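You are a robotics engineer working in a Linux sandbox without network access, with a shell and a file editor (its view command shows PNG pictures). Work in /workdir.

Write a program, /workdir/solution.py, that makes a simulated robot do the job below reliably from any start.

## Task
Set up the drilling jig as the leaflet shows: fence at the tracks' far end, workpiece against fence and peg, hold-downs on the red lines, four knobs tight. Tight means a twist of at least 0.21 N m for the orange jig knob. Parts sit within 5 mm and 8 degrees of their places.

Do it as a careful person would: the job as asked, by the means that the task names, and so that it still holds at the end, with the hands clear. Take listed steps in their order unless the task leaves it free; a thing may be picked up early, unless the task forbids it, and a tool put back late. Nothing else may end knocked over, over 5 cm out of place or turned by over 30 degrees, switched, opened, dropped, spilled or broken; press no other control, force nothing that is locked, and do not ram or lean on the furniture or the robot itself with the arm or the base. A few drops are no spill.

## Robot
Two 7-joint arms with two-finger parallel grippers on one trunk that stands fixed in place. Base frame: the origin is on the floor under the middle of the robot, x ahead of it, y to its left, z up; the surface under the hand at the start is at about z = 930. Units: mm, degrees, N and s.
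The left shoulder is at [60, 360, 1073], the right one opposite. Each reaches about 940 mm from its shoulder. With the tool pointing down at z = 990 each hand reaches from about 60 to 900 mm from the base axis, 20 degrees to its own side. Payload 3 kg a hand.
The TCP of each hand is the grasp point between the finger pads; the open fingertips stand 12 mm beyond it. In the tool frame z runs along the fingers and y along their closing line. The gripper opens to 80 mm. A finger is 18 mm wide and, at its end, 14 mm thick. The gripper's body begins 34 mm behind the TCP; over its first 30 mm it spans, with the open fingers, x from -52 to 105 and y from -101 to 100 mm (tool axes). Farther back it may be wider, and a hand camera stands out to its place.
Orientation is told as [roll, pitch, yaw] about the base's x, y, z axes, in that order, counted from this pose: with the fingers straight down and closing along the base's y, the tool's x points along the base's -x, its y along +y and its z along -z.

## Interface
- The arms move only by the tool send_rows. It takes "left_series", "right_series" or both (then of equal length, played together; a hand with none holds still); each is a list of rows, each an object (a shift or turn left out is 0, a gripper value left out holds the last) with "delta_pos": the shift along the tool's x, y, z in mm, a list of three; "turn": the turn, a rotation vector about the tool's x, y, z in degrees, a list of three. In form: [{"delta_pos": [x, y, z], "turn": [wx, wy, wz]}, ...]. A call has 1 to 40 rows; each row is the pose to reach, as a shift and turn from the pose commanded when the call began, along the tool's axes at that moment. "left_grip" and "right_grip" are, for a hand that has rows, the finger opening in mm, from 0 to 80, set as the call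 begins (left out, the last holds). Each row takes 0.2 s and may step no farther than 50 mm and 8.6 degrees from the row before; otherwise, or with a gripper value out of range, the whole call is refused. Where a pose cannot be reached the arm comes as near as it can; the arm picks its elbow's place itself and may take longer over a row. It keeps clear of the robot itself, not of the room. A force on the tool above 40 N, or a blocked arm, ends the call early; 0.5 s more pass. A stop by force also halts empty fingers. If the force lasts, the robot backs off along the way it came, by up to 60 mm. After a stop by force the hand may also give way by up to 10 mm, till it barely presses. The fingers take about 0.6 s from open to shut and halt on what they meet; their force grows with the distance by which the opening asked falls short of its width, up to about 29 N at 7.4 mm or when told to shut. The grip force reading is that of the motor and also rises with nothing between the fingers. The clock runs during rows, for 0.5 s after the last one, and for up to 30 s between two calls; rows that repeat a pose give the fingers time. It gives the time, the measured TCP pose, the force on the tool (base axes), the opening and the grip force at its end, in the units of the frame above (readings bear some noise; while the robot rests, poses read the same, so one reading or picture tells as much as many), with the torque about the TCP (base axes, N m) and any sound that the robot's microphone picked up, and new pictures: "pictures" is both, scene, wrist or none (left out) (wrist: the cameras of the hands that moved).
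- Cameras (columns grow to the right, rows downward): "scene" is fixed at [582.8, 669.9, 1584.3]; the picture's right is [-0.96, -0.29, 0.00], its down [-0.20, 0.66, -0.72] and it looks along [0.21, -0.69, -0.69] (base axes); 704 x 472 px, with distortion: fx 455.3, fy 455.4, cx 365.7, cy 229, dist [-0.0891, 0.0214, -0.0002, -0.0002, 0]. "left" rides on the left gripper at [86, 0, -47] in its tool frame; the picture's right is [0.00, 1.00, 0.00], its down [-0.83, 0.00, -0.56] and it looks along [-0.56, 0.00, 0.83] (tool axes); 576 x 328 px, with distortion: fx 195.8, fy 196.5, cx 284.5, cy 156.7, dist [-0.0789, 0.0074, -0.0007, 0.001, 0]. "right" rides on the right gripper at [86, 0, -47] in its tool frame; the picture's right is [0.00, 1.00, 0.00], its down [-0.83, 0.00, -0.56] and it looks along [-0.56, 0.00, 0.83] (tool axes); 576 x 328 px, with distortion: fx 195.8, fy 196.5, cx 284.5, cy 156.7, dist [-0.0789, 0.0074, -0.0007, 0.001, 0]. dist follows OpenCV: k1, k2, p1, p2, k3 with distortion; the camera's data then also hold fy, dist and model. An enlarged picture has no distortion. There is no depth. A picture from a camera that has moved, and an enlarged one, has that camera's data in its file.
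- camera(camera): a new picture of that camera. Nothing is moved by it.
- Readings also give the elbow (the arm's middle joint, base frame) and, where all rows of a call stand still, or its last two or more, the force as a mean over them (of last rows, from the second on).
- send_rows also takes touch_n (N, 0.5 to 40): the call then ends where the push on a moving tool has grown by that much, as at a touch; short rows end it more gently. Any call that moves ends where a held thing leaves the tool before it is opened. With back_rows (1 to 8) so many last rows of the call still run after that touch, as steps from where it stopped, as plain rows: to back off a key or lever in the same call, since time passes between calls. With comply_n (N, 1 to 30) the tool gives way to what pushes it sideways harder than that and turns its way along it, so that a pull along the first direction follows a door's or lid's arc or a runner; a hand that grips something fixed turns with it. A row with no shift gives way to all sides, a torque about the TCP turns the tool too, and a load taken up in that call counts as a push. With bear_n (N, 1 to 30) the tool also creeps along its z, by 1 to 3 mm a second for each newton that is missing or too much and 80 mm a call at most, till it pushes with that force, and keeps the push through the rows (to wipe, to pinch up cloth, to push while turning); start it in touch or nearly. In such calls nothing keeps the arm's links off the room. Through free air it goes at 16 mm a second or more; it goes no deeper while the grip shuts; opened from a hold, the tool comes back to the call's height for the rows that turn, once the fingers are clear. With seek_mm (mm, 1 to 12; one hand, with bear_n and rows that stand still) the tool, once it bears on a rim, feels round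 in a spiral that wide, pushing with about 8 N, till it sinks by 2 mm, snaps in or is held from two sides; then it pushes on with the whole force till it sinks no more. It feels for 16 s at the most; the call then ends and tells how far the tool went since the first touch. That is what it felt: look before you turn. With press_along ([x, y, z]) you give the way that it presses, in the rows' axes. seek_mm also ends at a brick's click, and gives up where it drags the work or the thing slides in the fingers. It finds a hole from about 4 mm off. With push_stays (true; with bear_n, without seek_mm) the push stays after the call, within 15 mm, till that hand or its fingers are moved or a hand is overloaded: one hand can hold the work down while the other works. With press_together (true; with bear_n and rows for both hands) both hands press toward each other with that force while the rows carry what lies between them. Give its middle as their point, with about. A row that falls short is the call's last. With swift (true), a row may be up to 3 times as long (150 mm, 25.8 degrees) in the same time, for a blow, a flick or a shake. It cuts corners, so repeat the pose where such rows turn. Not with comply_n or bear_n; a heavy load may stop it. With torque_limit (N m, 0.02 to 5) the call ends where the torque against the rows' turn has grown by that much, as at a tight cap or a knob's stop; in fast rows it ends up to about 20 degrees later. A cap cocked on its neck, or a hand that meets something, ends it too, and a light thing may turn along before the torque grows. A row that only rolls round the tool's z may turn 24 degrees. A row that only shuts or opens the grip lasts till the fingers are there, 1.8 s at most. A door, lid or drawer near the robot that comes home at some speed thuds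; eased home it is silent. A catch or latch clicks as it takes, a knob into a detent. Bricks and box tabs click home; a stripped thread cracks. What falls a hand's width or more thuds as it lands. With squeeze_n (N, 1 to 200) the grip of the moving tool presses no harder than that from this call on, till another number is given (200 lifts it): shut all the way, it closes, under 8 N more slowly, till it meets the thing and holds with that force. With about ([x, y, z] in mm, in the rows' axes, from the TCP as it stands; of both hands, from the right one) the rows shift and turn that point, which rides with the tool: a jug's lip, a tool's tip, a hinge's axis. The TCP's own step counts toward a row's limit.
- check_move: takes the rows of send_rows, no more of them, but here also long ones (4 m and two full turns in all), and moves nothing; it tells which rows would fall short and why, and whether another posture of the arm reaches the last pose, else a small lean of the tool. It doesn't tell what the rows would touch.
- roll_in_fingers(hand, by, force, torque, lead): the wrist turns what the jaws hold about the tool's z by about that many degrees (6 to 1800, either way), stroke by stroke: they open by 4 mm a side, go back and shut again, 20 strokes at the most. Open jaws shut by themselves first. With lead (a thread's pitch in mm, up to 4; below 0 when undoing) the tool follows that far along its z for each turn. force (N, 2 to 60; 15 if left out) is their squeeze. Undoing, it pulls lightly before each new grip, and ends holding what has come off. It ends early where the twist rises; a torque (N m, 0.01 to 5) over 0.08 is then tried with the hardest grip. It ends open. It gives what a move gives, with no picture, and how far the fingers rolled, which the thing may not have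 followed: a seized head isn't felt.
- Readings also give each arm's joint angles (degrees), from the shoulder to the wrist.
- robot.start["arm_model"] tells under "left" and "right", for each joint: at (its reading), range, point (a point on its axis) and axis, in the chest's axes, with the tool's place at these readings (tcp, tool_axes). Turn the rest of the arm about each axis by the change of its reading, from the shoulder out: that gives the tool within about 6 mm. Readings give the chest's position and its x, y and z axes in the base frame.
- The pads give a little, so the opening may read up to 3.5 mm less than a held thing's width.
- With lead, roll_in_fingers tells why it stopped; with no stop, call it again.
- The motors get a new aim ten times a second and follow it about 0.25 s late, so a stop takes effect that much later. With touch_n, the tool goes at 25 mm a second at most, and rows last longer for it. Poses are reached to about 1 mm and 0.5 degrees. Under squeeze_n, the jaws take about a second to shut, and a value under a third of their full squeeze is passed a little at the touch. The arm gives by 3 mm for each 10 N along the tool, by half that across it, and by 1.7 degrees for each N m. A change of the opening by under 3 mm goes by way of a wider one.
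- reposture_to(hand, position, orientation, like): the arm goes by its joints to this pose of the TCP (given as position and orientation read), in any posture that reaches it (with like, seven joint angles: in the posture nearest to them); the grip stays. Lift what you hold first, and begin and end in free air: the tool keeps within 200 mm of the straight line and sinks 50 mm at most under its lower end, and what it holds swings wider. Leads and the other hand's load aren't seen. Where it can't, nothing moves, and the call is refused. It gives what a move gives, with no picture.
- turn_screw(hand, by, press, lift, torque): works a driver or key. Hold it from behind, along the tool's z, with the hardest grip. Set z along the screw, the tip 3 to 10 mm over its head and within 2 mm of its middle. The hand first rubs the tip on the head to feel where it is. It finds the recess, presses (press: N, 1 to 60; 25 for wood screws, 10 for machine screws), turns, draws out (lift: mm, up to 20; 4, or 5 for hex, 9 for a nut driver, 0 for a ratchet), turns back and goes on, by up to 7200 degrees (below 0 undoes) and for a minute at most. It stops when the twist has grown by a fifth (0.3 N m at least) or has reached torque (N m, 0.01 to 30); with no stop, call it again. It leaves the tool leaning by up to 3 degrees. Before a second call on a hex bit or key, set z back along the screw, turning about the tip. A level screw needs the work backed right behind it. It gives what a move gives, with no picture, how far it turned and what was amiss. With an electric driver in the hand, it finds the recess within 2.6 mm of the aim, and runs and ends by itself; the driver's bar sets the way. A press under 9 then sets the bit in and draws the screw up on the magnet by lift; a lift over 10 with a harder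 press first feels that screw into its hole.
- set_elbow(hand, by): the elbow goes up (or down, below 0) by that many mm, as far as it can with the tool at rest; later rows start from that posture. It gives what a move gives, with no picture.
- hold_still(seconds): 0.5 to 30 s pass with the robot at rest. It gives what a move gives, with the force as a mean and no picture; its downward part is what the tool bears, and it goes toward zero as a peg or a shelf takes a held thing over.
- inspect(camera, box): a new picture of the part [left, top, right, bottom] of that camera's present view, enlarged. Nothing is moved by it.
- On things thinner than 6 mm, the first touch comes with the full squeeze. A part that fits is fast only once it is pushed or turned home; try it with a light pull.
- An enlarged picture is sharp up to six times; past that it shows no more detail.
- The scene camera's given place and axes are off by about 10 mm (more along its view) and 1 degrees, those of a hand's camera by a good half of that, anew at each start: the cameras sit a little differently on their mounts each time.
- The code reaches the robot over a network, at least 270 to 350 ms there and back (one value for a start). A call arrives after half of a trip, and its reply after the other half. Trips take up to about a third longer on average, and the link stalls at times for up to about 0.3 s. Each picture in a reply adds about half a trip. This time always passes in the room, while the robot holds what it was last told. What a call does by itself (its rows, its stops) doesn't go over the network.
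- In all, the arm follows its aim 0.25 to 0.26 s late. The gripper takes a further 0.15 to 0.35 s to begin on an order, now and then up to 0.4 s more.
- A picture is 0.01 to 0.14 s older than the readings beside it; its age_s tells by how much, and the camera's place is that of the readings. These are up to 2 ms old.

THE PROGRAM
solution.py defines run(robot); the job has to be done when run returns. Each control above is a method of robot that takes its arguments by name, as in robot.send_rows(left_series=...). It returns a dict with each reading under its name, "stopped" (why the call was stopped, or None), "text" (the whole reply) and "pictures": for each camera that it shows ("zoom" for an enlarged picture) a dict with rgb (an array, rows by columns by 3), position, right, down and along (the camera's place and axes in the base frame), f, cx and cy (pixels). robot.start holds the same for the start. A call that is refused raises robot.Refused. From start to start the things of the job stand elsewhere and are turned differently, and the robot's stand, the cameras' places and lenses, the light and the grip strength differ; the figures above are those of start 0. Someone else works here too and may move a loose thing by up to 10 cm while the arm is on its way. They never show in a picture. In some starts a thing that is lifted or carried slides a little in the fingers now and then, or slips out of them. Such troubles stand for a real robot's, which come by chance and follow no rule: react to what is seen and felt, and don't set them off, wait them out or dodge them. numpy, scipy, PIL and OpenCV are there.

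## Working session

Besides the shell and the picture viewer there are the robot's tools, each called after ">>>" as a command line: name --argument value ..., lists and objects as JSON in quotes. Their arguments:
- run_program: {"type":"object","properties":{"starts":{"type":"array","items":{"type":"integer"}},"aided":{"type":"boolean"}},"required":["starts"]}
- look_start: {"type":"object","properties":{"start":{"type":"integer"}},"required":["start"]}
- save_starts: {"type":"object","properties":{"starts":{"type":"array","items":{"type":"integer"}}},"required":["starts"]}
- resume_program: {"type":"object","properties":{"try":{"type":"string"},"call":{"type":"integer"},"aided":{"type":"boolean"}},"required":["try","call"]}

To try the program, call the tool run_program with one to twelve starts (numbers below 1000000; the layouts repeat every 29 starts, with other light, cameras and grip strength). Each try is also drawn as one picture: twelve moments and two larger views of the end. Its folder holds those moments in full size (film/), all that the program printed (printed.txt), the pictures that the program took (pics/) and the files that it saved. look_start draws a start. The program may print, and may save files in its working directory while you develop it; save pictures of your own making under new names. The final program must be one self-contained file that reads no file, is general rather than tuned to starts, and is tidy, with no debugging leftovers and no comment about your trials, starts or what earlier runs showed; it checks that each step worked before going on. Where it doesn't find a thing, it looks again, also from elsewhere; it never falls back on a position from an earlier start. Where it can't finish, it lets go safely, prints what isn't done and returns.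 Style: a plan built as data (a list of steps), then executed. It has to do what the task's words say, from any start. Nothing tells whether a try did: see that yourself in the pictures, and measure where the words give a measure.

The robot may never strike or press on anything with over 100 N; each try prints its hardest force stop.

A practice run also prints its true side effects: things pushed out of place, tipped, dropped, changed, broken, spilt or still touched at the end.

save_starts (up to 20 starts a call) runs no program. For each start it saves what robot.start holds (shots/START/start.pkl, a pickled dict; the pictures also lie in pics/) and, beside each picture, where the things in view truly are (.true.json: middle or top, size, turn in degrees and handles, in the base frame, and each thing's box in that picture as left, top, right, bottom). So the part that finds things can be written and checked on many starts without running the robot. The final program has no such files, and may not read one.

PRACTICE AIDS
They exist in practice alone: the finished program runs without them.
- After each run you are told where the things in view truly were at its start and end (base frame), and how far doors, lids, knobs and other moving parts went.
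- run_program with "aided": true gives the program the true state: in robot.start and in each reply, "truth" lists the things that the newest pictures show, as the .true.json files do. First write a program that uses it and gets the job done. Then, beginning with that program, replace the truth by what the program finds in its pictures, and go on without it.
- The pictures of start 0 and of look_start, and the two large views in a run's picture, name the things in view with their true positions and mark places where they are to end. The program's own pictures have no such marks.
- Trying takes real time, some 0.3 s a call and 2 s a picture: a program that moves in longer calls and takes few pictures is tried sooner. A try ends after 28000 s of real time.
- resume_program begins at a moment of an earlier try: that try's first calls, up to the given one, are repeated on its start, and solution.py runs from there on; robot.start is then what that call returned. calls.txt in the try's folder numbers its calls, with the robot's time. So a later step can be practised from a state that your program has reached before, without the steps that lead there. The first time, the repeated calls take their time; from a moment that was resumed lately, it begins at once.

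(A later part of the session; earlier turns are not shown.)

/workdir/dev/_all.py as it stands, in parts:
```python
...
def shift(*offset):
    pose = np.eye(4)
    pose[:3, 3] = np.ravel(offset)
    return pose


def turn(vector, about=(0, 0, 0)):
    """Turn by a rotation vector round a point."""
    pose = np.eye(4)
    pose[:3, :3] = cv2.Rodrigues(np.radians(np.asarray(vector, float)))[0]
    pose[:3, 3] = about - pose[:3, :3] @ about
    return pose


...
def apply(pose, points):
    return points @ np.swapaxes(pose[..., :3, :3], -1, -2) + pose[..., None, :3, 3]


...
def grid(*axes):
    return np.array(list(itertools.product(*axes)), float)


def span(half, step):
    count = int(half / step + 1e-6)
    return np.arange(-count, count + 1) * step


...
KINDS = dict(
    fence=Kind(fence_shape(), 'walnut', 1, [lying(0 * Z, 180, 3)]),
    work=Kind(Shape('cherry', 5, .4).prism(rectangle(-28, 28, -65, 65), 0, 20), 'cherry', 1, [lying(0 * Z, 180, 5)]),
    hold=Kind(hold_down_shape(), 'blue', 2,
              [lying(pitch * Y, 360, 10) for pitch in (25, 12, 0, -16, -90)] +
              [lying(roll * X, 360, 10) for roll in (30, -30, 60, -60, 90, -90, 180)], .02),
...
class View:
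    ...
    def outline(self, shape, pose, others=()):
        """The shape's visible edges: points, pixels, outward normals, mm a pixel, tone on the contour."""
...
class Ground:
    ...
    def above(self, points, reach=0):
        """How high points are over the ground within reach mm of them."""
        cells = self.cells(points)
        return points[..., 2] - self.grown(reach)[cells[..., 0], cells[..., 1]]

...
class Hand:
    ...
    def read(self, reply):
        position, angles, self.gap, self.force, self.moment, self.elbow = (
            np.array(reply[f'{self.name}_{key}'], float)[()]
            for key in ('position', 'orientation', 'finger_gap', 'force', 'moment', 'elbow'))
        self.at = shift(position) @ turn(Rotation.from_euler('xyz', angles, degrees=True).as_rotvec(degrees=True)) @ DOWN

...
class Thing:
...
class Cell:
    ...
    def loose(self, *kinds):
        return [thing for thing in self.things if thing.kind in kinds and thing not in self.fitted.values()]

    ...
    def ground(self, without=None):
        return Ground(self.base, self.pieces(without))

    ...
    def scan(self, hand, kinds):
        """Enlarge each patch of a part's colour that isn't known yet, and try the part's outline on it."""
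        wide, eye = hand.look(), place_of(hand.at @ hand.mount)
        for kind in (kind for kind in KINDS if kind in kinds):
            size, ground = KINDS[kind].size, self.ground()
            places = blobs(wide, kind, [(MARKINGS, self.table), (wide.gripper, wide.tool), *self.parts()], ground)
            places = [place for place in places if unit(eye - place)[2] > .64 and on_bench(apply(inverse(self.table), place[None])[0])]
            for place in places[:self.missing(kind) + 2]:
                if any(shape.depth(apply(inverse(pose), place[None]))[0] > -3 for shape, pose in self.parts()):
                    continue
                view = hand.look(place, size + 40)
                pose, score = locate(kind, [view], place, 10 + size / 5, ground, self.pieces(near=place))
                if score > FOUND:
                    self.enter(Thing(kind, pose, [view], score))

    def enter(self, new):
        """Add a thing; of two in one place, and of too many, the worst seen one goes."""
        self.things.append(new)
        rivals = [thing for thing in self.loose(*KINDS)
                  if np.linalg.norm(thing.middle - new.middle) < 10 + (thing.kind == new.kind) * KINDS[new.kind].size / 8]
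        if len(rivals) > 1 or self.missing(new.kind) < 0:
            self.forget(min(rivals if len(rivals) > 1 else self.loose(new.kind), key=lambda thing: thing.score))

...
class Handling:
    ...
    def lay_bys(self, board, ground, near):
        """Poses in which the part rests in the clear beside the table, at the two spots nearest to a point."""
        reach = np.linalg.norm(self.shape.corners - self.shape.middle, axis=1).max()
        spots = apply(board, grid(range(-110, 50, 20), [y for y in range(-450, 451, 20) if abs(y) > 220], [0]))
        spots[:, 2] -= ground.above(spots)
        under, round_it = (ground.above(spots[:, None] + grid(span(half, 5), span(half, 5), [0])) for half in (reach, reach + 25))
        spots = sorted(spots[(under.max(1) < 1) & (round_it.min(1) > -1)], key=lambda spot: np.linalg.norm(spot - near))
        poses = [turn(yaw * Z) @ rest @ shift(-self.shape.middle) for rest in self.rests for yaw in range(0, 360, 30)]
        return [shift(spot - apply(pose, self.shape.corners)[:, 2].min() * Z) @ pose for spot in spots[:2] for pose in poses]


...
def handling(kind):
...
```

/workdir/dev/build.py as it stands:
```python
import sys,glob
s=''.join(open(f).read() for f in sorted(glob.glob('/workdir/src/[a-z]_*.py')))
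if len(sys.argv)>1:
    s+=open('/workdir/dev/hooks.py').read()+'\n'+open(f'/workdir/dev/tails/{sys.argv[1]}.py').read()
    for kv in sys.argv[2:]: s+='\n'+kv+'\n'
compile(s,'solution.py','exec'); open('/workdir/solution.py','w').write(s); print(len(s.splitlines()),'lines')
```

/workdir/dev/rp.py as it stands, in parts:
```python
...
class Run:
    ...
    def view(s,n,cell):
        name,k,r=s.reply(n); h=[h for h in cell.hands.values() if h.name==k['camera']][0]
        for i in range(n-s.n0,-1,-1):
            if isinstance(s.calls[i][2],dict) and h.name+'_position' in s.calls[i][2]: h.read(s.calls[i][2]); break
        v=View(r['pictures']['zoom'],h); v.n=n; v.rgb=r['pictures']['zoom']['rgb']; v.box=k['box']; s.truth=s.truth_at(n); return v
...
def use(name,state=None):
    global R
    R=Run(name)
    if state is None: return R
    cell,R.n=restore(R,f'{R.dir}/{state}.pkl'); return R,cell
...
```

View /workdir/pics/a.png

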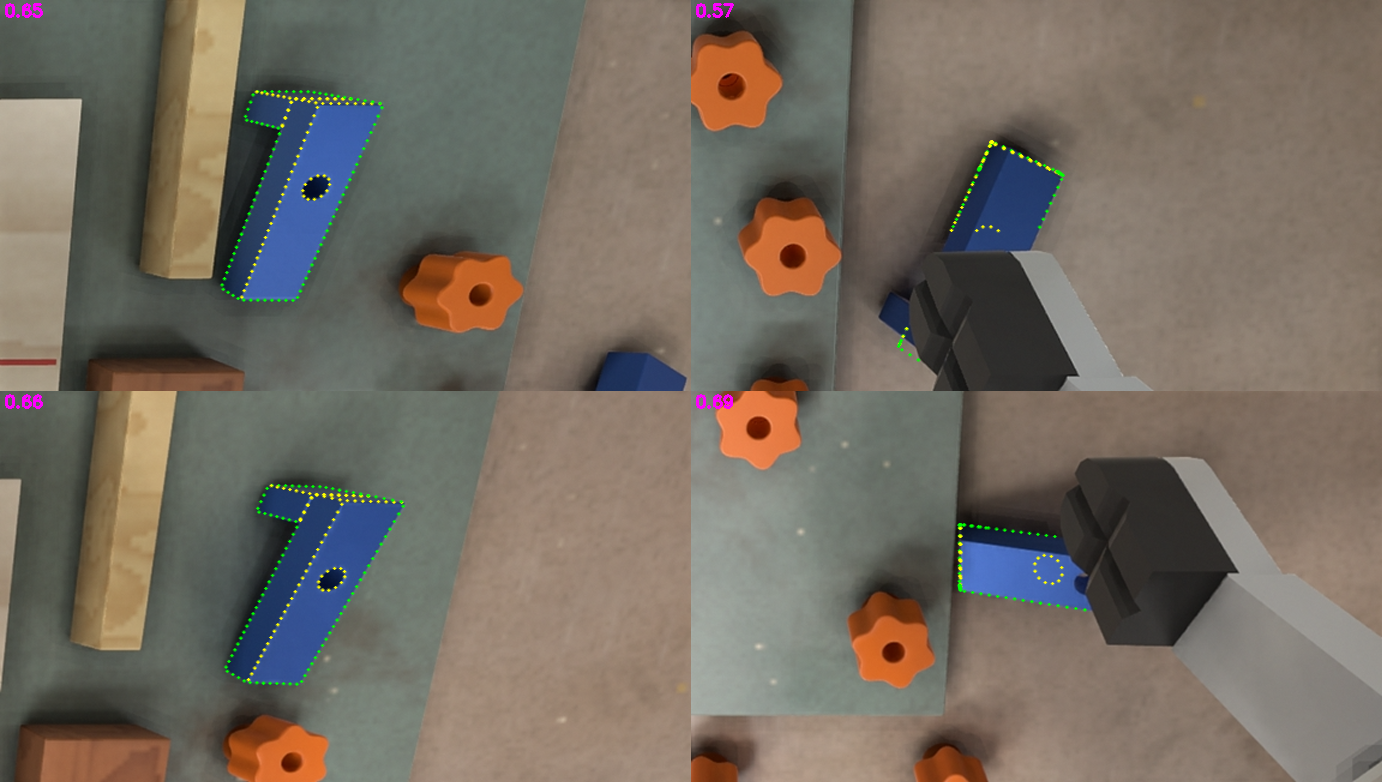

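```bash
cd /workdir; cat > dev/ed.py <<'EOF'
def sub(f,a,b,n=1):
    f='/workdir/'+f; s=open(f).read(); assert s.count(a)>=1,(f,a); assert n==0 or s.count(a)==n,(f,a,s.count(a)); open(f,'w').write(s.replace(a,b))
def cut(f,a,b,new):
    f='/workdir/'+f; s=open(f).read(); i=s.index(a); j=s.index(b,i) if b else len(s); open(f,'w').write(s[:i]+new+s[j:])
A,B,C,D,E,F,G,H,I,J=['src/'+x+'.py' for x in('a_geometry','b_parts','c_vision','d_room','e_hand','f_cell','g_plan','h_skills','i_jobs','j_run')]
EOF
cd dev; python3 - <<'EOF'
from ed import *
sub(F,"self.enter(Thing(kind, pose, [view], score))","self.enter(Thing(kind, pose, [view], score * view.outline(KINDS[kind].shape, pose).share))")
cut(G,"        spots = apply(board, grid(range(-110, 50, 20)","        poses = [turn(yaw * Z) @ rest @ shift(-self",'''        spots = apply(board, grid(range(-150, 70, 15), [y for y in range(-480, 481, 15) if abs(y) > 220], [0]))
        spots[:, 2] -= ground.above(spots)
        near_by = grid(span(reach + 20, 5), span(reach + 20, 5), [0])
        heights, ranges = ground.above(spots[:, None] + near_by), np.linalg.norm(near_by, axis=1)
        clear = (heights[:, ranges < reach].max(1) < 1) & (heights[:, ranges < reach + 20].min(1) > -1)
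        spots = sorted(spots[clear], key=lambda spot: np.linalg.norm(spot - near))
''')
sub(G,"at the two spots nearest to a point","at the spots nearest to a point")
sub(G,"for spot in spots[:2] for","for spot in spots[:12:4] for")
EOF
cat > t27.py <<'EOF'
import rp,sys
from rp import *
for nm in sys.argv[1:]:
    r,cell=use(nm,'state0'); o=[]
    for k in ('bolt','knob','hold'):
        t=cell.loose(k)[0]; P=handling(k).lay_bys(cell.board[1],cell.ground(t),t.middle); o.append(f'{k}{len(P)}')
    print(nm,*o,end=' | ')
EOF
python3 t27.py $(cd ../runs; ls -d 021_*); python3 t14.py 021_start42
```

```text
021_start29 bolt108 knob108 hold144 | 021_start30 bolt108 knob108 hold144 | 021_start33 bolt108 knob108 hold144 | 021_start35 bolt108 knob108 hold144 | 021_start37 bolt108 knob108 hold144 | 021_start39 bolt108 knob108 hold144 | 021_start42 bolt108 knob108 hold144 | 021_start44 bolt108 knob108 hold144 | 021_start45 bolt108 knob108 hold144 | 021_start49 bolt108 knob108 hold144 | 021_start51 bolt108 knob108 hold144 | 021_start56 bolt108 knob108 hold144 | 021_start42 41 clear: ASIDE hold r7>16|pe:l2 L20>20|bo:l0,push(176 h0 l L15)|bo:l0,push(176 h0 l L18)|fe:push(30 h1 l),l27 L10>10 stage(T0),l5 L10>10|kn:r1 L10>10,turn r60 L10|kn:l1 L10>10,turn l240|bo:l1 L10>10,push(110 h0 l)|bo:l1 L10>10,push(110 h0 l L10)|wo:r2,push(34 h0 l),push(3 h90 r)|ho:r14 L4>4 stage(T16),l2 L6>10|ho:r2 L6>10|kn:r0,turn r240|kn:r7 L30>30,turn l240
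```

```bash
cd /workdir; python3 dev/build.py steps "LIMIT=3300"
```

```text
2067 lines
```

>>> run_program --starts '[29,30,33,35,37,39,42,44,45,49,51,56]' --aided true

```text
start 29: the program ran to its end; ended at 1613 s after 727 calls; force stops 0; side effects: none; picture: runs/022_start29/film.png
truly, at the start (base frame, mm): stop peg middle [769.0, 349.0, 964.0], turned 142.0 degrees; walnut jig fence middle [715.0, 197.0, 958.0], turned 0.0 degrees; cherry workpiece middle [670.0, -234.0, 952.0], turned -24.0 degrees; hold-down arm middle [544.0, -384.0, 942.0], turned -41.0 degrees; hold-down arm middle [827.0, -276.0, 949.0], turned -166.0 degrees; track bolt middle [650.0, 385.0, 955.0], turned -16.0 degrees; track bolt middle [869.0, 334.0, 967.0], turned 39.0 degrees; track bolt middle [572.0, 270.0, 967.0], turned -109.0 degrees; track bolt middle [855.0, 35.0, 967.0], turned -89.0 degrees; orange jig knob middle [562.0, -288.0, 953.0], turned 174.0 degrees; orange jig knob middle [585.0, -452.0, 941.0], turned 25.0 degrees; orange jig knob middle [658.0, -320.0, 953.0], turned -105.0 degrees; orange jig knob middle [734.0, -421.0, 941.0], turned 99.0 degrees; drill table middle [710.0, -10.0, 960.0], turned -90.0 degrees; jig parts board middle [740.0, -10.0, 946.0], turned -90.0 degrees
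truly, at the end (base frame, mm): stop peg middle [759.0, 64.0, 980.0], turned 125.0 degrees; walnut jig fence middle [796.0, -10.0, 994.0], turned 90.0 degrees; cherry workpiece middle [743.0, -9.0, 988.0], turned 90.0 degrees; hold-down arm middle [731.0, -100.0, 994.0], turned -90.0 degrees; hold-down arm middle [730.0, 82.0, 994.0], turned 90.0 degrees; track bolt middle [796.0, -110.0, 993.0], turned -90.0 degrees; track bolt middle [731.0, -110.0, 993.0], turned -93.0 degrees; track bolt middle [730.0, 90.0, 993.0], turned -93.0 degrees; track bolt middle [795.0, 91.0, 993.0], turned 87.0 degrees; orange jig knob middle [796.0, -110.0, 1021.0], turned 67.0 degrees; orange jig knob middle [730.0, 90.0, 1021.0], turned -62.0 degrees; orange jig knob middle [731.0, -110.0, 1021.0], turned 113.0 degrees; orange jig knob middle [795.0, 91.0, 1021.0], turned 12.0 degrees; spare bar lamp middle [527.0, 717.0, 941.0], turned -172.0 degrees; end chest top drawer middle [514.0, -630.0, 785.0], slid to 0.0 (shut 0.0, open 420.0); narrow chest top drawer middle [513.0, 695.0, 791.0], slid to 0.0 (shut 0.0, open 420.0)
truly, parts that move: end chest top drawer slides from 0 (shut) to 420 (open) mm: 0 at the start, 0 to 0 on the way, 0 at the end; narrow chest top drawer slides from 0 (shut) to 420 (open) mm: 0 at the start, 0 to 0 on the way, 0 at the end; end chest second drawer slides from 0 (shut) to 420 (open) mm: 0 at the start, 0 to 0 on the way, 0 at the end
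[(17, 723)] 1993

start 30: the program ran to its end; ended at 948 s after 502 calls; force stops 0; side effects: none; picture: runs/022_start30/film.png
truly, at the start (base frame, mm): stop peg middle [900.0, 240.0, 964.0], turned 117.0 degrees; walnut jig fence middle [715.0, 147.0, 958.0], turned 0.0 degrees; cherry workpiece middle [655.0, -269.0, 952.0], turned 0.0 degrees; hold-down arm middle [666.0, -488.0, 937.0], turned 39.0 degrees; hold-down arm middle [791.0, -325.0, 949.0], turned -126.0 degrees; track bolt middle [530.0, 123.0, 955.0], turned -22.0 degrees; track bolt middle [592.0, 357.0, 955.0], turned 155.0 degrees; track bolt middle [681.0, 358.0, 937.0], turned 89.0 degrees; track bolt middle [522.0, 235.0, 955.0], turned -10.0 degrees; orange jig knob middle [507.0, -296.0, 941.0], turned -170.0 degrees; orange jig knob middle [540.0, -426.0, 941.0], turned 168.0 degrees; orange jig knob middle [622.0, -374.0, 953.0], turned -111.0 degrees; orange jig knob middle [690.0, -410.0, 953.0], turned -180.0 degrees; drill table middle [710.0, -60.0, 960.0], turned -90.0 degrees; jig parts board middle [740.0, -60.0, 946.0], turned -90.0 degrees
truly, at the end (base frame, mm): stop peg middle [758.0, 14.0, 980.0], turned 90.0 degrees; walnut jig fence middle [715.0, 147.0, 958.0], turned 0.0 degrees; cherry workpiece middle [655.0, -269.0, 952.0], turned 0.0 degrees; hold-down arm middle [666.0, -488.0, 937.0], turned 39.0 degrees; hold-down arm middle [791.0, -325.0, 949.0], turned -126.0 degrees; track bolt middle [795.0, -160.0, 992.0], turned -90.0 degrees; track bolt middle [795.0, 40.0, 992.0], turned 90.0 degrees; track bolt middle [681.0, 358.0, 937.0], turned 89.0 degrees; track bolt middle [522.0, 235.0, 955.0], turned -10.0 degrees;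 orange jig knob middle [507.0, -296.0, 941.0], turned -170.0 degrees; orange jig knob middle [622.0, -374.0, 953.0], turned -111.0 degrees; orange jig knob middle [690.0, -410.0, 953.0], turned 180.0 degrees; drill table middle [710.0, -60.0, 960.0], turned -90.0 degrees; jig parts board middle [740.0, -60.0, 946.0], turned -90.0 degrees; spare bar lamp middle [527.0, 667.0, 941.0], turned -172.0 degrees; leaflet middle [1063.0, -60.0, 1063.0], turned -89.0 degrees
fence: no hand gets at it
fence: no hand gets at it
fence: no hand gets at it
fence: no hand gets at it
fence: no hand gets at it
fence: no hand gets at it
fence: no hand gets at it
fence: no hand gets at it
l, f'state{k+1}.pkl'); done.append((k + 1, R.n))
    ~~~~~~~^^^^^^^^^^^^^^^^^^^^^^^^^^^^^^^^^^^^^^^^^^^^^^^^^^^
  File "solution.py", line 1932, in persist
    raise Trouble(f'{name} failed {ATTEMPTS} times')
<run_path>.Trouble: fence failed 8 times

[(6, 157)] 970

start 33: the program ran to its end; ended at 1639 s after 733 calls; force stops 0; side effects: none; picture: runs/022_start33/film.png
truly, at the start (base frame, mm): stop peg middle [842.0, 325.0, 964.0], turned 93.0 degrees; walnut jig fence middle [715.0, 247.0, 958.0], turned 0.0 degrees; cherry workpiece middle [655.0, -169.0, 952.0], turned 0.0 degrees; hold-down arm middle [527.0, -97.0, 942.0], turned -74.0 degrees; hold-down arm middle [585.0, -381.0, 937.0], turned -122.0 degrees; track bolt middle [802.0, 439.0, 955.0], turned 11.0 degrees; track bolt middle [638.0, 300.0, 967.0], turned 111.0 degrees; track bolt middle [888.0, 304.0, 967.0], turned 99.0 degrees; track bolt middle [906.0, 246.0, 967.0], turned 127.0 degrees; orange jig knob middle [615.0, -245.0, 953.0], turned 180.0 degrees; orange jig knob middle [637.0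, -318.0, 953.0], turned 3.0 degrees; orange jig knob middle [778.0, -194.0, 953.0], turned -27.0 degrees; orange jig knob middle [744.0, -296.0, 953.0], turned 161.0 degrees; drill table middle [710.0, 40.0, 960.0], turned -90.0 degrees; jig parts board middle [740.0, 40.0, 946.0], turned -90.0 degrees
truly, at the end (base frame, mm): stop peg middle [759.0, 114.0, 980.0], turned 69.0 degrees; walnut jig fence middle [796.0, 40.0, 994.0], turned -90.0 degrees; cherry workpiece middle [742.0, 41.0, 988.0], turned 90.0 degrees; hold-down arm middle [730.0, 131.0, 994.0], turned 91.0 degrees; hold-down arm middle [729.0, -51.0, 994.0], turned -90.0 degrees; track bolt middle [795.0, -60.0, 993.0], turned -92.0 degrees; track bolt middle [796.0, 140.0, 993.0], turned 88.0 degrees; track bolt middle [729.0, 140.0, 993.0], turned 87.0 degrees; track bolt middle [730.0, -60.0, 993.0], turned 87.0 degrees; orange jig knob middle [796.0, 140.0, 1021.0], turned 114.0 degrees; orange jig knob middle [730.0, -60.0, 1021.0], turned -98.0 degrees; orange jig knob middle [729.0, 140.0, 1021.0], turned -174.0 degrees; orange jig knob middle [795.0, -60.0, 1021.0], turned 47.0 degrees; end chest top drawer middle [514.0, -580.0, 785.0], slid to 0.0 (shut 0.0, open 420.0); spare bar lamp middle [528.0, 767.0, 941.0], turned -172.0 degrees; long cardboard box middle [740.0, -680.0, 1030.0], turned -178.0 degrees
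truly, parts that move: end chest top drawer slides from 0 (shut) to 420 (open) mm: 0 at the start, 0 to 0 on the way, 0 at the end; end chest second drawer slides from 0 (shut) to 420 (open) mm: 0 at the start, 0 to 0 on the way, 0 at the end
left fence knob: the knob has been moved
left fence knob: the knob is no longer where it lay
[(17, 730)] 1980

start 35: the program ran to its end; ended at 992 s after 446 calls; force stops 0; side effects: none; picture: runs/022_start35/film.png
truly, at the start (base frame, mm): stop peg middle [858.0, 392.0, 964.0], turned -125.0 degrees; walnut jig fence middle [715.0, 247.0, 958.0], turned 0.0 degrees; cherry workpiece middle [655.0, -169.0, 952.0], turned 0.0 degrees; hold-down arm middle [531.0, -74.0, 937.0], turned 91.0 degrees; hold-down arm middle [856.0, -287.0, 949.0], turned 72.0 degrees; track bolt middle [703.0, 465.0, 938.0], turned -6.0 degrees; track bolt middle [658.0, 436.0, 955.0], turned 8.0 degrees; track bolt middle [904.0, 233.0, 967.0], turned 53.0 degrees; track bolt middle [909.0, 187.0, 967.0], turned 40.0 degrees; orange jig knob middle [628.0, -228.0, 953.0], turned -2.0 degrees; orange jig knob middle [592.0, -306.0, 953.0], turned 48.0 degrees; orange jig knob middle [765.0, -252.0, 953.0], turned 1.0 degrees; orange jig knob middle [776.0, -322.0, 953.0], turned 158.0 degrees
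truly, at the end (base frame, mm): stop peg middle [761.0, 114.0, 980.0], turned -162.0 degrees; walnut jig fence middle [797.0, 39.0, 994.0], turned -90.0 degrees; cherry workpiece middle [655.0, -169.0, 952.0], turned 0.0 degrees; hold-down arm middle [531.0, -74.0, 937.0], turned 91.0 degrees; hold-down arm middle [856.0, -287.0, 949.0], turned 72.0 degrees; track bolt middle [641.0, 26.0, 1003.0], turned -102.0 degrees; track bolt middle [799.0, 140.0, 993.0], turned -93.0 degrees; track bolt middle [796.0, -60.0, 993.0], turned -93.0 degrees; track bolt middle [731.0, 140.0, 992.0], turned 90.0 degrees; orange jig knob middle [628.0, -228.0, 953.0], turned -2.0 degrees; orange jig knob middle [796.0, -60.0, 1021.0], turned -56.0 degrees; orange jig knob middle [799.0, 140.0, 1021.0], turned -38.0 degrees; orange jig knob middle [776.0, -322.0, 953.0], turned 158.0 degrees; drill table middle [713.0, 40.0, 960.0], turned -90.0 degrees; jig parts board middle [740.0, 40.0, 946.0], turned -90.0 degrees; end chest top drawer middle [514.0, -580.0, 785.0], slid to 0.0 (shut 0.0, open 420.0)
truly, parts that move: end chest top drawer slides from 0 (shut) to 420 (open) mm: 0 at the start, 0 to 0 on the way, 0 at the end
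right clamp bolt: the left hand did not get there: out of reach
right clamp bolt: the left hand did not get there: out of reach
right clamp bolt: the left hand did not get there: out of reach
right clamp bolt: the left hand did not get there: out of reach
right clamp bolt: the left hand did not get there: out of reach
right clamp bolt: the left hand did not get there: out of reach
right clamp bolt: the left hand did not get there: out of reach
right clamp bolt: the left hand did not get there: out of reach
k+1}.pkl'); done.append((k + 1, R.n))
    ~~~~~~~^^^^^^^^^^^^^^^^^^^^^^^^^^^^^^^^^^^^^^^^^^^^^^^^^^^
  File "solution.py", line 1932, in persist
    raise Trouble(f'{name} failed {ATTEMPTS} times')
<run_path>.Trouble: right clamp bolt failed 8 times

[(11, 405)] 1229

start 37: the program ran to its end; ended at 1820 s after 807 calls; force stops 0; side effects: none; picture: runs/022_start37/film.png
truly, at the start (base frame, mm): stop peg middle [793.0, 434.0, 952.0], turned 167.0 degrees; walnut jig fence middle [725.0, 271.0, 958.0], turned 1.0 degrees; cherry workpiece middle [655.0, -169.0, 952.0], turned 0.0 degrees; hold-down arm middle [765.0, -184.0, 955.0], turned 109.0 degrees; hold-down arm middle [850.0, -201.0, 958.0], turned -90.0 degrees; track bolt middle [715.0, 395.0, 967.0], turned 85.0 degrees; track bolt middle [792.0, 376.0, 967.0], turned -76.0 degrees; track bolt middle [861.0, 78.0, 967.0], turned -108.0 degrees; track bolt middle [672.0, 433.0, 955.0], turned 22.0 degrees; orange jig knob middle [508.0, -251.0, 941.0], turned 175.0 degrees; orange jig knob middle [623.0, -353.0, 941.0], turned 82.0 degrees; orange jig knob middle [667.0, -235.0, 953.0], turned -44.0 degrees; orange jig knob middle [736.0, -376.0, 941.0], turned 36.0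 degrees; drill table middle [710.0, 40.0, 960.0], turned -90.0 degrees; jig parts board middle [740.0, 40.0, 946.0], turned -90.0 degrees
truly, at the end (base frame, mm): stop peg middle [759.0, 114.0, 980.0], turned 135.0 degrees; walnut jig fence middle [796.0, 40.0, 994.0], turned -90.0 degrees; cherry workpiece middle [742.0, 41.0, 988.0], turned 90.0 degrees; hold-down arm middle [728.0, -51.0, 994.0], turned -91.0 degrees; hold-down arm middle [731.0, 131.0, 994.0], turned 90.0 degrees; track bolt middle [731.0, 140.0, 993.0], turned 87.0 degrees; track bolt middle [796.0, 140.0, 993.0], turned -93.0 degrees; track bolt middle [794.0, -60.0, 993.0], turned -93.0 degrees; track bolt middle [727.0, -60.0, 993.0], turned -91.0 degrees; orange jig knob middle [731.0, 140.0, 1021.0], turned 52.0 degrees; orange jig knob middle [727.0, -60.0, 1021.0], turned -41.0 degrees; orange jig knob middle [796.0, 140.0, 1021.0], turned 177.0 degrees; orange jig knob middle [794.0, -60.0, 1021.0], turned -113.0 degrees; spare bar lamp middle [528.0, 767.0, 941.0], turned -172.0 degrees; long cardboard box middle [740.0, -680.0, 1030.0], turned -178.0 degrees
right hold-down: the fingers did not find the part
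[(17, 805)] 2074

start 39: the program ran to its end; ended at 1887 s after 853 calls; force stops 0; side effects: none; picture: runs/022_start39/film.png
truly, at the start (base frame, mm): stop peg middle [877.0, 309.0, 964.0], turned -27.0 degrees; walnut jig fence middle [715.0, 247.0, 958.0], turned 0.0 degrees; cherry workpiece middle [655.0, -169.0, 952.0], turned 0.0 degrees; hold-down arm middle [821.0, -343.0, 950.0], turned -144.0 degrees; hold-down arm middle [780.0, -260.0, 949.0], turned 21.0 degrees; track bolt middle [513.0, 52.0, 937.0], turned -6.0 degrees; track bolt middle [778.0, 382.0, 967.0], turned 22.0 degrees; track bolt middle [562.0, 377.0, 967.0], turned 124.0 degrees; track bolt middle [613.0, 460.0, 955.0], turned -53.0 degrees; orange jig knob middle [615.0, -245.0, 953.0], turned -180.0 degrees; orange jig knob middle [546.0, -271.0, 945.0], turned 79.0 degrees; orange jig knob middle [668.0, -234.0, 953.0], turned 9.0 degrees; orange jig knob middle [664.0, -395.0, 941.0], turned -91.0 degrees; drill table middle [710.0, 40.0, 960.0], turned -90.0 degrees; jig parts board middle [740.0, 40.0, 946.0], turned -90.0 degrees
truly, at the end (base frame, mm): stop peg middle [758.0, 113.0, 980.0], turned -46.0 degrees; walnut jig fence middle [794.0, 39.0, 994.0], turned -90.0 degrees; cherry workpiece middle [740.0, 41.0, 988.0], turned 89.0 degrees; hold-down arm middle [728.0, -51.0, 994.0], turned -90.0 degrees; hold-down arm middle [730.0, 130.0, 994.0], turned 89.0 degrees; track bolt middle [793.0, 139.0, 993.0], turned -93.0 degrees; track bolt middle [728.0, -60.0, 993.0], turned -93.0 degrees; track bolt middle [793.0, -61.0, 993.0], turned 87.0 degrees; track bolt middle [730.0, 140.0, 993.0], turned -93.0 degrees; orange jig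 knob middle [793.0, 139.0, 1021.0], turned 144.0 degrees; orange jig knob middle [730.0, 140.0, 1021.0], turned 126.0 degrees; orange jig knob middle [728.0, -60.0, 1021.0], turned -115.0 degrees; orange jig knob middle [793.0, -61.0, 1021.0], turned -178.0 degrees; end chest top drawer middle [514.0, -580.0, 785.0], slid to 0.0 (shut 0.0, open 420.0); spare bar lamp middle [527.0, 767.0, 941.0], turned -172.0 degrees; long cardboard box middle [740.0, -680.0, 1030.0], turned -178.0 degrees
truly, parts that move: end chest top drawer slides from 0 (shut) to 420 (open) mm: 0 at the start, 0 to 0 on the way, 0 at the end; end chest second drawer slides from 0 (shut) to 420 (open) mm: 0 at the start, 0 to 0 on the way, 0 at the end
left fence knob: the knob is no longer where it lay
right hold-down: the left hand did not get there: out of reach
[(17, 850)] 2184

start 42: the program ran to its end; ended at 2128 s after 968 calls; force stops 0; side effects: none; picture: runs/022_start42/film.png
truly, at the start (base frame, mm): stop peg middle [887.0, 373.0, 964.0], turned 103.0 degrees; walnut jig fence middle [757.0, 230.0, 958.0], turned 1.0 degrees; cherry workpiece middle [655.0, -169.0, 952.0], turned 0.0 degrees; hold-down arm middle [810.0, -151.0, 958.0], turned 156.0 degrees; hold-down arm middle [831.0, -313.0, 949.0], turned -163.0 degrees; track bolt middle [744.0, 292.0, 967.0], turned 100.0 degrees; track bolt middle [844.0, 395.0, 967.0], turned -37.0 degrees; track bolt middle [874.0, 300.0, 967.0], turned -66.0 degrees; track bolt middle [529.0, 416.0, 955.0], turned -135.0 degrees; orange jig knob middle [588.0, -245.0, 953.0], turned -117.0 degrees; orange jig knob middle [620.0, -403.0, 941.0], turned -149.0 degrees; orange jig knob middle [680.0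, -285.0, 953.0], turned 128.0 degrees; orange jig knob middle [739.0, -385.0, 941.0], turned 147.0 degrees; drill table middle [710.0, 40.0, 960.0], turned -90.0 degrees; jig parts board middle [740.0, 40.0, 946.0], turned -90.0 degrees
truly, at the end (base frame, mm): stop peg middle [759.0, 114.0, 980.0], turned 75.0 degrees; walnut jig fence middle [795.0, 40.0, 994.0], turned -91.0 degrees; cherry workpiece middle [742.0, 41.0, 988.0], turned 89.0 degrees; hold-down arm middle [730.0, 131.0, 994.0], turned 89.0 degrees; hold-down arm middle [729.0, -51.0, 994.0], turned -91.0 degrees; track bolt middle [795.0, 140.0, 993.0], turned 87.0 degrees; track bolt middle [730.0, 140.0, 993.0], turned -93.0 degrees; track bolt middle [729.0, -60.0, 993.0], turned -93.0 degrees; track bolt middle [793.0, -60.0, 993.0], turned 87.0 degrees; orange jig knob middle [795.0, 140.0, 1021.0], turned 157.0 degrees; orange jig knob middle [793.0, -60.0, 1021.0], turned 130.0 degrees; orange jig knob middle [729.0, -60.0, 1021.0], turned 25.0 degrees; orange jig knob middle [730.0, 140.0, 1021.0], turned 22.0 degrees; end chest top drawer middle [514.0, -580.0, 785.0], slid to 0.0 (shut 0.0, open 420.0); spare bar lamp middle [528.0, 767.0, 941.0], turned -172.0 degrees; long cardboard box middle [740.0, -680.0, 1030.0], turned -178.0 degrees
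truly, parts that move: end chest top drawer slides from 0 (shut) to 420 (open) mm: 0 at the start, 0 to 0 on the way, 0 at the end; end chest second drawer slides from 0 (shut) to 420 (open) mm: 0 at the start, 0 to 0 on the way, 0 at the end
fence: there is no fence that can be taken
workpiece: the workpiece does not lie against fence and peg
workpiece: the workpiece does not lie against fence and peg
workpiece: the workpiece does not lie against fence and peg
[(17, 965)] 2203

start 44: the program ran to its end; ended at 2291 s after 914 calls; force stops 0; side effects: none; picture: runs/022_start44/film.png
truly, at the start (base frame, mm): stop peg middle [725.0, 444.0, 938.0], turned 10.0 degrees; walnut jig fence middle [715.0, 247.0, 958.0], turned 0.0 degrees; cherry workpiece middle [655.0, -169.0, 952.0], turned 0.0 degrees; hold-down arm middle [867.0, -214.0, 949.0], turned -134.0 degrees; hold-down arm middle [780.0, -362.0, 942.0], turned -174.0 degrees; track bolt middle [576.0, 375.0, 967.0], turned -4.0 degrees; track bolt middle [530.0, 46.0, 955.0], turned 161.0 degrees; track bolt middle [533.0, 294.0, 955.0], turned 94.0 degrees; track bolt middle [663.0, 325.0, 967.0], turned -156.0 degrees; orange jig knob middle [538.0, -210.0, 941.0], turned -104.0 degrees; orange jig knob middle [529.0, -326.0, 941.0], turned 11.0 degrees; orange jig knob middle [715.0, -258.0, 953.0], turned 88.0 degrees; orange jig knob middle [685.0, -368.0, 941.0], turned 77.0 degrees; drill table middle [710.0, 40.0, 960.0], turned -90.0 degrees; jig parts board middle [740.0, 40.0, 946.0], turned -90.0 degrees
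truly, at the end (base frame, mm): stop peg middle [758.0, 113.0, 980.0], turned -171.0 degrees; walnut jig fence middle [715.0, 247.0, 958.0], turned 0.0 degrees; cherry workpiece middle [655.0, -169.0, 952.0], turned 0.0 degrees; hold-down arm middle [867.0, -214.0, 949.0], turned -134.0 degrees; hold-down arm middle [780.0, -362.0, 942.0], turned -174.0 degrees; track bolt middle [576.0, 375.0, 967.0], turned -4.0 degrees; track bolt middle [544.0, 76.0, 955.0], turned 122.0 degrees; track bolt middle [533.0, 294.0, 955.0], turned 94.0 degrees; track bolt middle [663.0, 325.0, 967.0], turned -156.0 degrees; orange jig knob middle [538.0, -210.0, 941.0], turned -104.0 degrees; orange jig knob middle [529.0, -326.0, 941.0], turned 11.0 degrees; orange jig knob middle [715.0, -258.0, 953.0], turned 88.0 degrees; orange jig knob middle [685.0, -368.0, 941.0], turned 77.0 degrees; drill table middle [710.0, 40.0, 960.0], turned -90.0 degrees; jig parts board middle [740.0, 40.0, 946.0], turned -90.0 degrees; leaflet middle [1048.0, 55.0, 1063.0], turned -94.0 degrees
truly, parts that move: end chest top drawer slides from 0 (shut) to 420 (open) mm: 0 at the start, 0 to 0 on the way, 0 at the end
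stop peg: the peg slipped out of the fingers
left fence bolt: the bolt does not slide to its place
left fence bolt: the bolt does not slide to its place
left fence bolt: the bolt does not slide to its place
left fence bolt: the bolt does not slide to its place
left fence bolt: the bolt does not slide to its place
left fence bolt: the bolt does not slide to its place
left fence bolt: the bolt does not slide to its place
left fence bolt: the bolt does not slide to its place
{k+1}.pkl'); done.append((k + 1, R.n))
    ~~~~~~~^^^^^^^^^^^^^^^^^^^^^^^^^^^^^^^^^^^^^^^^^^^^^^^^^^^
  File "solution.py", line 1932, in persist
    raise Trouble(f'{name} failed {ATTEMPTS} times')
<run_path>.Trouble: left fence bolt failed 8 times

[(2, 146)] 1619

start 45: the program ran to its end; ended at 2426 s after 1110 calls; force stops 0; side effects: none; picture: runs/022_start45/film.png
truly, at the start (base frame, mm): stop peg middle [866.0, 428.0, 964.0], turned -23.0 degrees; walnut jig fence middle [765.0, 297.0, 958.0], turned 0.0 degrees; cherry workpiece middle [705.0, -119.0, 952.0], turned 0.0 degrees; hold-down arm middle [727.0, -335.0, 937.0], turned 150.0 degrees; hold-down arm middle [843.0, -160.0, 949.0], turned -1.0 degrees; track bolt middle [666.0, 511.0, 938.0], turned 3.0 degrees; track bolt middle [613.0, 101.0, 967.0], turned 43.0 degrees; track bolt middle [937.0, 358.0, 967.0], turned 145.0 degrees; track bolt middle [576.0, 429.0, 955.0], turned 57.0 degrees; orange jig knob middle [613.0, -233.0, 953.0], turned 109.0 degrees; orange jig knob middle [665.0, -260.0, 953.0], turned 180.0 degrees; orange jig knob middle [803.0, -237.0, 953.0], turned 125.0 degrees; orange jig knob middle [740.0, -260.0, 953.0], turned 180.0 degrees; drill table middle [760.0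, 90.0, 960.0], turned -90.0 degrees
truly, at the end (base frame, mm): stop peg middle [801.0, 164.0, 980.0], turned -44.0 degrees; walnut jig fence middle [839.0, 90.0, 994.0], turned -90.0 degrees; cherry workpiece middle [786.0, 90.0, 988.0], turned 90.0 degrees; hold-down arm middle [768.0, -1.0, 994.0], turned -87.0 degrees; hold-down arm middle [765.0, 180.0, 994.0], turned 89.0 degrees; track bolt middle [768.0, -11.0, 993.0], turned -92.0 degrees; track bolt middle [838.0, 190.0, 993.0], turned -89.0 degrees; track bolt middle [765.0, 189.0, 993.0], turned 88.0 degrees; track bolt middle [839.0, -10.0, 993.0], turned 88.0 degrees; orange jig knob middle [839.0, -10.0, 1021.0], turned -13.0 degrees; orange jig knob middle [838.0, 190.0, 1021.0], turned 122.0 degrees; orange jig knob middle [765.0, 189.0, 1021.0], turned 8.0 degrees; orange jig knob middle [768.0, -11.0, 1021.0], turned 13.0 degrees; end chest top drawer middle [564.0, -530.0, 785.0], slid to 0.0 (shut 0.0, open 420.0); long cardboard box middle [790.0, -630.0, 1030.0], turned -178.0 degrees
truly, parts that move: end chest top drawer slides from 0 (shut) to 420 (open) mm: 0 at the start, 0 to 0 on the way, 0 at the end
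right fence knob: there is no room to turn the knob
right fence knob: there is no room to turn the knob
workpiece: the workpiece does not lie against fence and peg
workpiece: the workpiece does not lie against fence and peg
workpiece: the workpiece does not lie against fence and peg
workpiece: the workpiece does not lie against fence and peg
left hold-down: the fingers met something on the way down
left hold-down: the fingers met something on the way down
right hold-down: no hand gets at it
[(17, 1107)] 2554

start 49: the program ran to its end; ended at 606 s after 331 calls; force stops 0; side effects: none; picture: runs/022_start49/film.png
truly, at the start (base frame, mm): stop peg middle [887.0, 213.0, 964.0], turned 114.0 degrees; walnut jig fence middle [715.0, 147.0, 958.0], turned 0.0 degrees; cherry workpiece middle [655.0, -269.0, 952.0], turned 0.0 degrees; hold-down arm middle [787.0, -348.0, 949.0], turned -1.0 degrees; hold-down arm middle [637.0, -481.0, 937.0], turned -88.0 degrees; track bolt middle [534.0, -36.0, 955.0], turned 50.0 degrees; track bolt middle [734.0, 366.0, 955.0], turned -146.0 degrees; track bolt middle [884.0, 45.0, 967.0], turned -4.0 degrees; track bolt middle [651.0, 199.0, 967.0], turned -104.0 degrees; orange jig knob middle [519.0, -328.0, 941.0], turned 105.0 degrees; orange jig knob middle [524.0, -439.0, 941.0], turned -85.0 degrees; orange jig knob middle [710.0, -350.0, 953.0], turned 97.0 degrees; orange jig knob middle [613.0, -405.0, 953.0], turned 45.0 degrees; drill table middle [710.0, -60.0, 960.0], turned -90.0 degrees
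truly, at the end (base frame, mm): stop peg middle [758.0, 13.0, 980.0], turned 59.0 degrees; walnut jig fence middle [715.0, 147.0, 958.0], turned 0.0 degrees; cherry workpiece middle [655.0, -269.0, 952.0], turned 0.0 degrees; hold-down arm middle [787.0, -348.0, 949.0], turned -1.0 degrees; hold-down arm middle [637.0, -481.0, 937.0], turned -88.0 degrees; track bolt middle [795.0, 40.0, 992.0], turned 90.0 degrees; track bolt middle [734.0, 366.0, 955.0], turned -146.0 degrees; track bolt middle [795.0, -160.0, 992.0], turned 90.0 degrees; track bolt middle [651.0, 199.0, 967.0], turned -104.0 degrees; orange jig knob middle [519.0, -328.0, 941.0], turned 105.0 degrees; orange jig knob middle [524.0, -439.0, 941.0], turned -85.0 degrees; orange jig knob middle [710.0, -350.0, 953.0], turned 97.0 degrees; orange jig knob middle [613.0, -405.0, 953.0], turned 45.0 degrees; drill table middle [710.0, -60.0, 960.0], turned -90.0 degrees; jig parts board middle [740.0, -60.0, 946.0], turned -90.0 degrees; spare bar lamp middle [527.0, 667.0, 941.0], turned -172.0 degrees
fence: no hand gets at it
fence: no hand gets at it
fence: no hand gets at it
fence: no hand gets at it
fence: no hand gets at it
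fence: no hand gets at it
fence: no hand gets at it
fence: no hand gets at it
l, f'state{k+1}.pkl'); done.append((k + 1, R.n))
    ~~~~~~~^^^^^^^^^^^^^^^^^^^^^^^^^^^^^^^^^^^^^^^^^^^^^^^^^^^
  File "solution.py", line 1932, in persist
    raise Trouble(f'{name} failed {ATTEMPTS} times')
<run_path>.Trouble: fence failed 8 times

[(6, 178)] 765

start 51: the program ran to its end; ended at 974 s after 422 calls; force stops 0; side effects: none; picture: runs/022_start51/film.png
truly, at the start (base frame, mm): stop peg middle [945.0, 415.0, 964.0], turned 5.0 degrees; walnut jig fence middle [765.0, 297.0, 958.0], turned 0.0 degrees; cherry workpiece middle [705.0, -119.0, 952.0], turned 0.0 degrees; hold-down arm middle [618.0, -282.0, 944.0], turned 106.0 degrees; hold-down arm middle [916.0, -266.0, 949.0], turned -152.0 degrees; track bolt middle [789.0, 502.0, 955.0], turned -175.0 degrees; track bolt middle [800.0, 365.0, 967.0], turned -39.0 degrees; track bolt middle [583.0, 187.0, 955.0], turned -128.0 degrees; track bolt middle [734.0, 513.0, 955.0], turned -158.0 degrees; orange jig knob middle [665.0, -195.0, 953.0], turned 180.0 degrees; orange jig knob middle [687.0, -268.0, 953.0], turned 53.0 degrees; orange jig knob middle [825.0, -230.0, 953.0], turned 154.0 degrees; orange jig knob middle [715.0, -346.0, 941.0], turned 158.0 degrees; drill table middle [760.0, 90.0, 960.0], turned -90.0 degrees; jig parts board middle [790.0, 90.0, 946.0], turned -90.0 degrees
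truly, at the end (base frame, mm): stop peg middle [765.0, 164.0, 980.0], turned -68.0 degrees; walnut jig fence middle [811.0, 97.0, 994.0], turned -83.0 degrees; cherry workpiece middle [705.0, -119.0, 952.0], turned 0.0 degrees; hold-down arm middle [618.0, -283.0, 944.0], turned 106.0 degrees; hold-down arm middle [916.0, -266.0, 949.0], turned -152.0 degrees; track bolt middle [789.0, 502.0, 955.0], turned -175.0 degrees; track bolt middle [822.0, -3.0, 992.0], turned -84.0 degrees; track bolt middle [798.0, 195.0, 992.0], turned -83.0 degrees; track bolt middle [734.0, 513.0, 955.0], turned -158.0 degrees; orange jig knob middle [665.0, -195.0, 953.0], turned 180.0 degrees; orange jig knob middle [822.0, -3.0, 1027.0], turned -113.0 degrees; orange jig knob middle [825.0, -230.0, 953.0], turned 154.0 degrees; orange jig knob middle [715.0, -346.0, 941.0], turned 158.0 degrees; drill table middle [725.0, 86.0, 960.0], turned -83.0 degrees; jig parts board middle [790.0, 90.0, 946.0], turned -90.0 degrees; leaflet middle [1101.0, 75.0, 1063.0], turned -90.0 degrees
truly, parts that move: end chest top drawer slides from 0 (shut) to 420 (open) mm: 0 at the start, 0 to 0 on the way, 0 at the end
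right fence knob: there is no room to turn the knob
right fence knob: there is no room to turn the knob
right fence knob: there is no room to turn the knob
right fence knob: there is no room to turn the knob
right fence knob: there is no room to turn the knob
right fence knob: there is no room to turn the knob
right fence knob: there is no room to turn the knob
right fence knob: there is no room to turn the knob
k+1}.pkl'); done.append((k + 1, R.n))
    ~~~~~~~^^^^^^^^^^^^^^^^^^^^^^^^^^^^^^^^^^^^^^^^^^^^^^^^^^^
  File "solution.py", line 1932, in persist
    raise Trouble(f'{name} failed {ATTEMPTS} times')
<run_path>.Trouble: right fence knob failed 8 times

[(7, 245)] 950

start 56: the program ran to its end; ended at 2331 s after 868 calls; force stops 1, the hardest at 40 N; side effects: jig knob2 on the floor; picture: runs/022_start56/film.png
truly, at the start (base frame, mm): stop peg middle [829.0, 386.0, 952.0], turned -65.0 degrees; walnut jig fence middle [765.0, 197.0, 958.0], turned 0.0 degrees; cherry workpiece middle [705.0, -219.0, 952.0], turned 0.0 degrees; hold-down arm middle [584.0, -377.0, 942.0], turned 93.0 degrees; hold-down arm middle [864.0, -341.0, 949.0], turned -21.0 degrees; track bolt middle [616.0, 297.0, 967.0], turned 41.0 degrees; track bolt middle [582.0, 119.0, 955.0], turned -144.0 degrees; track bolt middle [639.0, 407.0, 938.0], turned 0.0 degrees; track bolt middle [912.0, 45.0, 967.0], turned 39.0 degrees; orange jig knob middle [665.0, -295.0, 953.0], turned -180.0 degrees; orange jig knob middle [666.0, -416.0, 945.0], turned -11.0 degrees; orange jig knob middle [769.0, -292.0, 953.0], turned -81.0 degrees; orange jig knob middle [846.0, -408.0, 941.0], turned 90.0 degrees; drill table middle [760.0, -10.0, 960.0], turned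 -90.0 degrees
truly, at the end (base frame, mm): stop peg middle [792.0, 61.0, 980.0], turned -58.0 degrees; walnut jig fence middle [849.0, 3.0, 994.0], turned -71.0 degrees; cherry workpiece middle [709.0, -233.0, 952.0], turned 2.0 degrees; hold-down arm middle [584.0, -377.0, 942.0], turned 93.0 degrees; hold-down arm middle [864.0, -340.0, 949.0], turned -21.0 degrees; track bolt middle [616.0, 297.0, 967.0], turned 41.0 degrees; track bolt middle [815.0, 98.0, 992.0], turned -70.0 degrees; track bolt middle [639.0, 407.0, 938.0], turned 0.0 degrees; track bolt middle [881.0, -91.0, 992.0], turned 108.0 degrees; orange jig knob middle [881.0, -91.0, 1021.0], turned -57.0 degrees; orange jig knob middle [666.0, -416.0, 945.0], turned -11.0 degrees; orange jig knob middle [-139.0, -385.0, 15.0], turned -91.0 degrees; orange jig knob middle [670.0, -27.0, 989.0], turned 74.0 degrees; drill table middle [770.0, -24.0, 960.0], turned -71.0 degrees; jig parts board middle [790.0, -10.0, 946.0], turned -90.0 degrees; leaflet middle [1102.0, -95.0, 1063.0], turned -92.0 degrees
right fence knob: the right hand did not get there: stopped in row 4 (right hand): the force on the tool passed its limit at 40 N (the readings are from after the stop); the commanded pose is now the measured one
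right fence knob: it is not where it was put
right fence knob: the right hand did not get there: out of reach
right fence knob: the knob is no longer where it lay
right fence knob: the right hand did not get there: out of reach
putting back: the right hand did not get there: out of reach
right fence knob: the table is not where it was
right fence knob: the right hand did not get there: out of reach
right fence knob: the table is not where it was
k+1}.pkl'); done.append((k + 1, R.n))
    ~~~~~~~^^^^^^^^^^^^^^^^^^^^^^^^^^^^^^^^^^^^^^^^^^^^^^^^^^^
  File "solution.py", line 1932, in persist
    raise Trouble(f'{name} failed {ATTEMPTS} times')
<run_path>.Trouble: right fence knob failed 8 times

[(7, 278)] 1886
```

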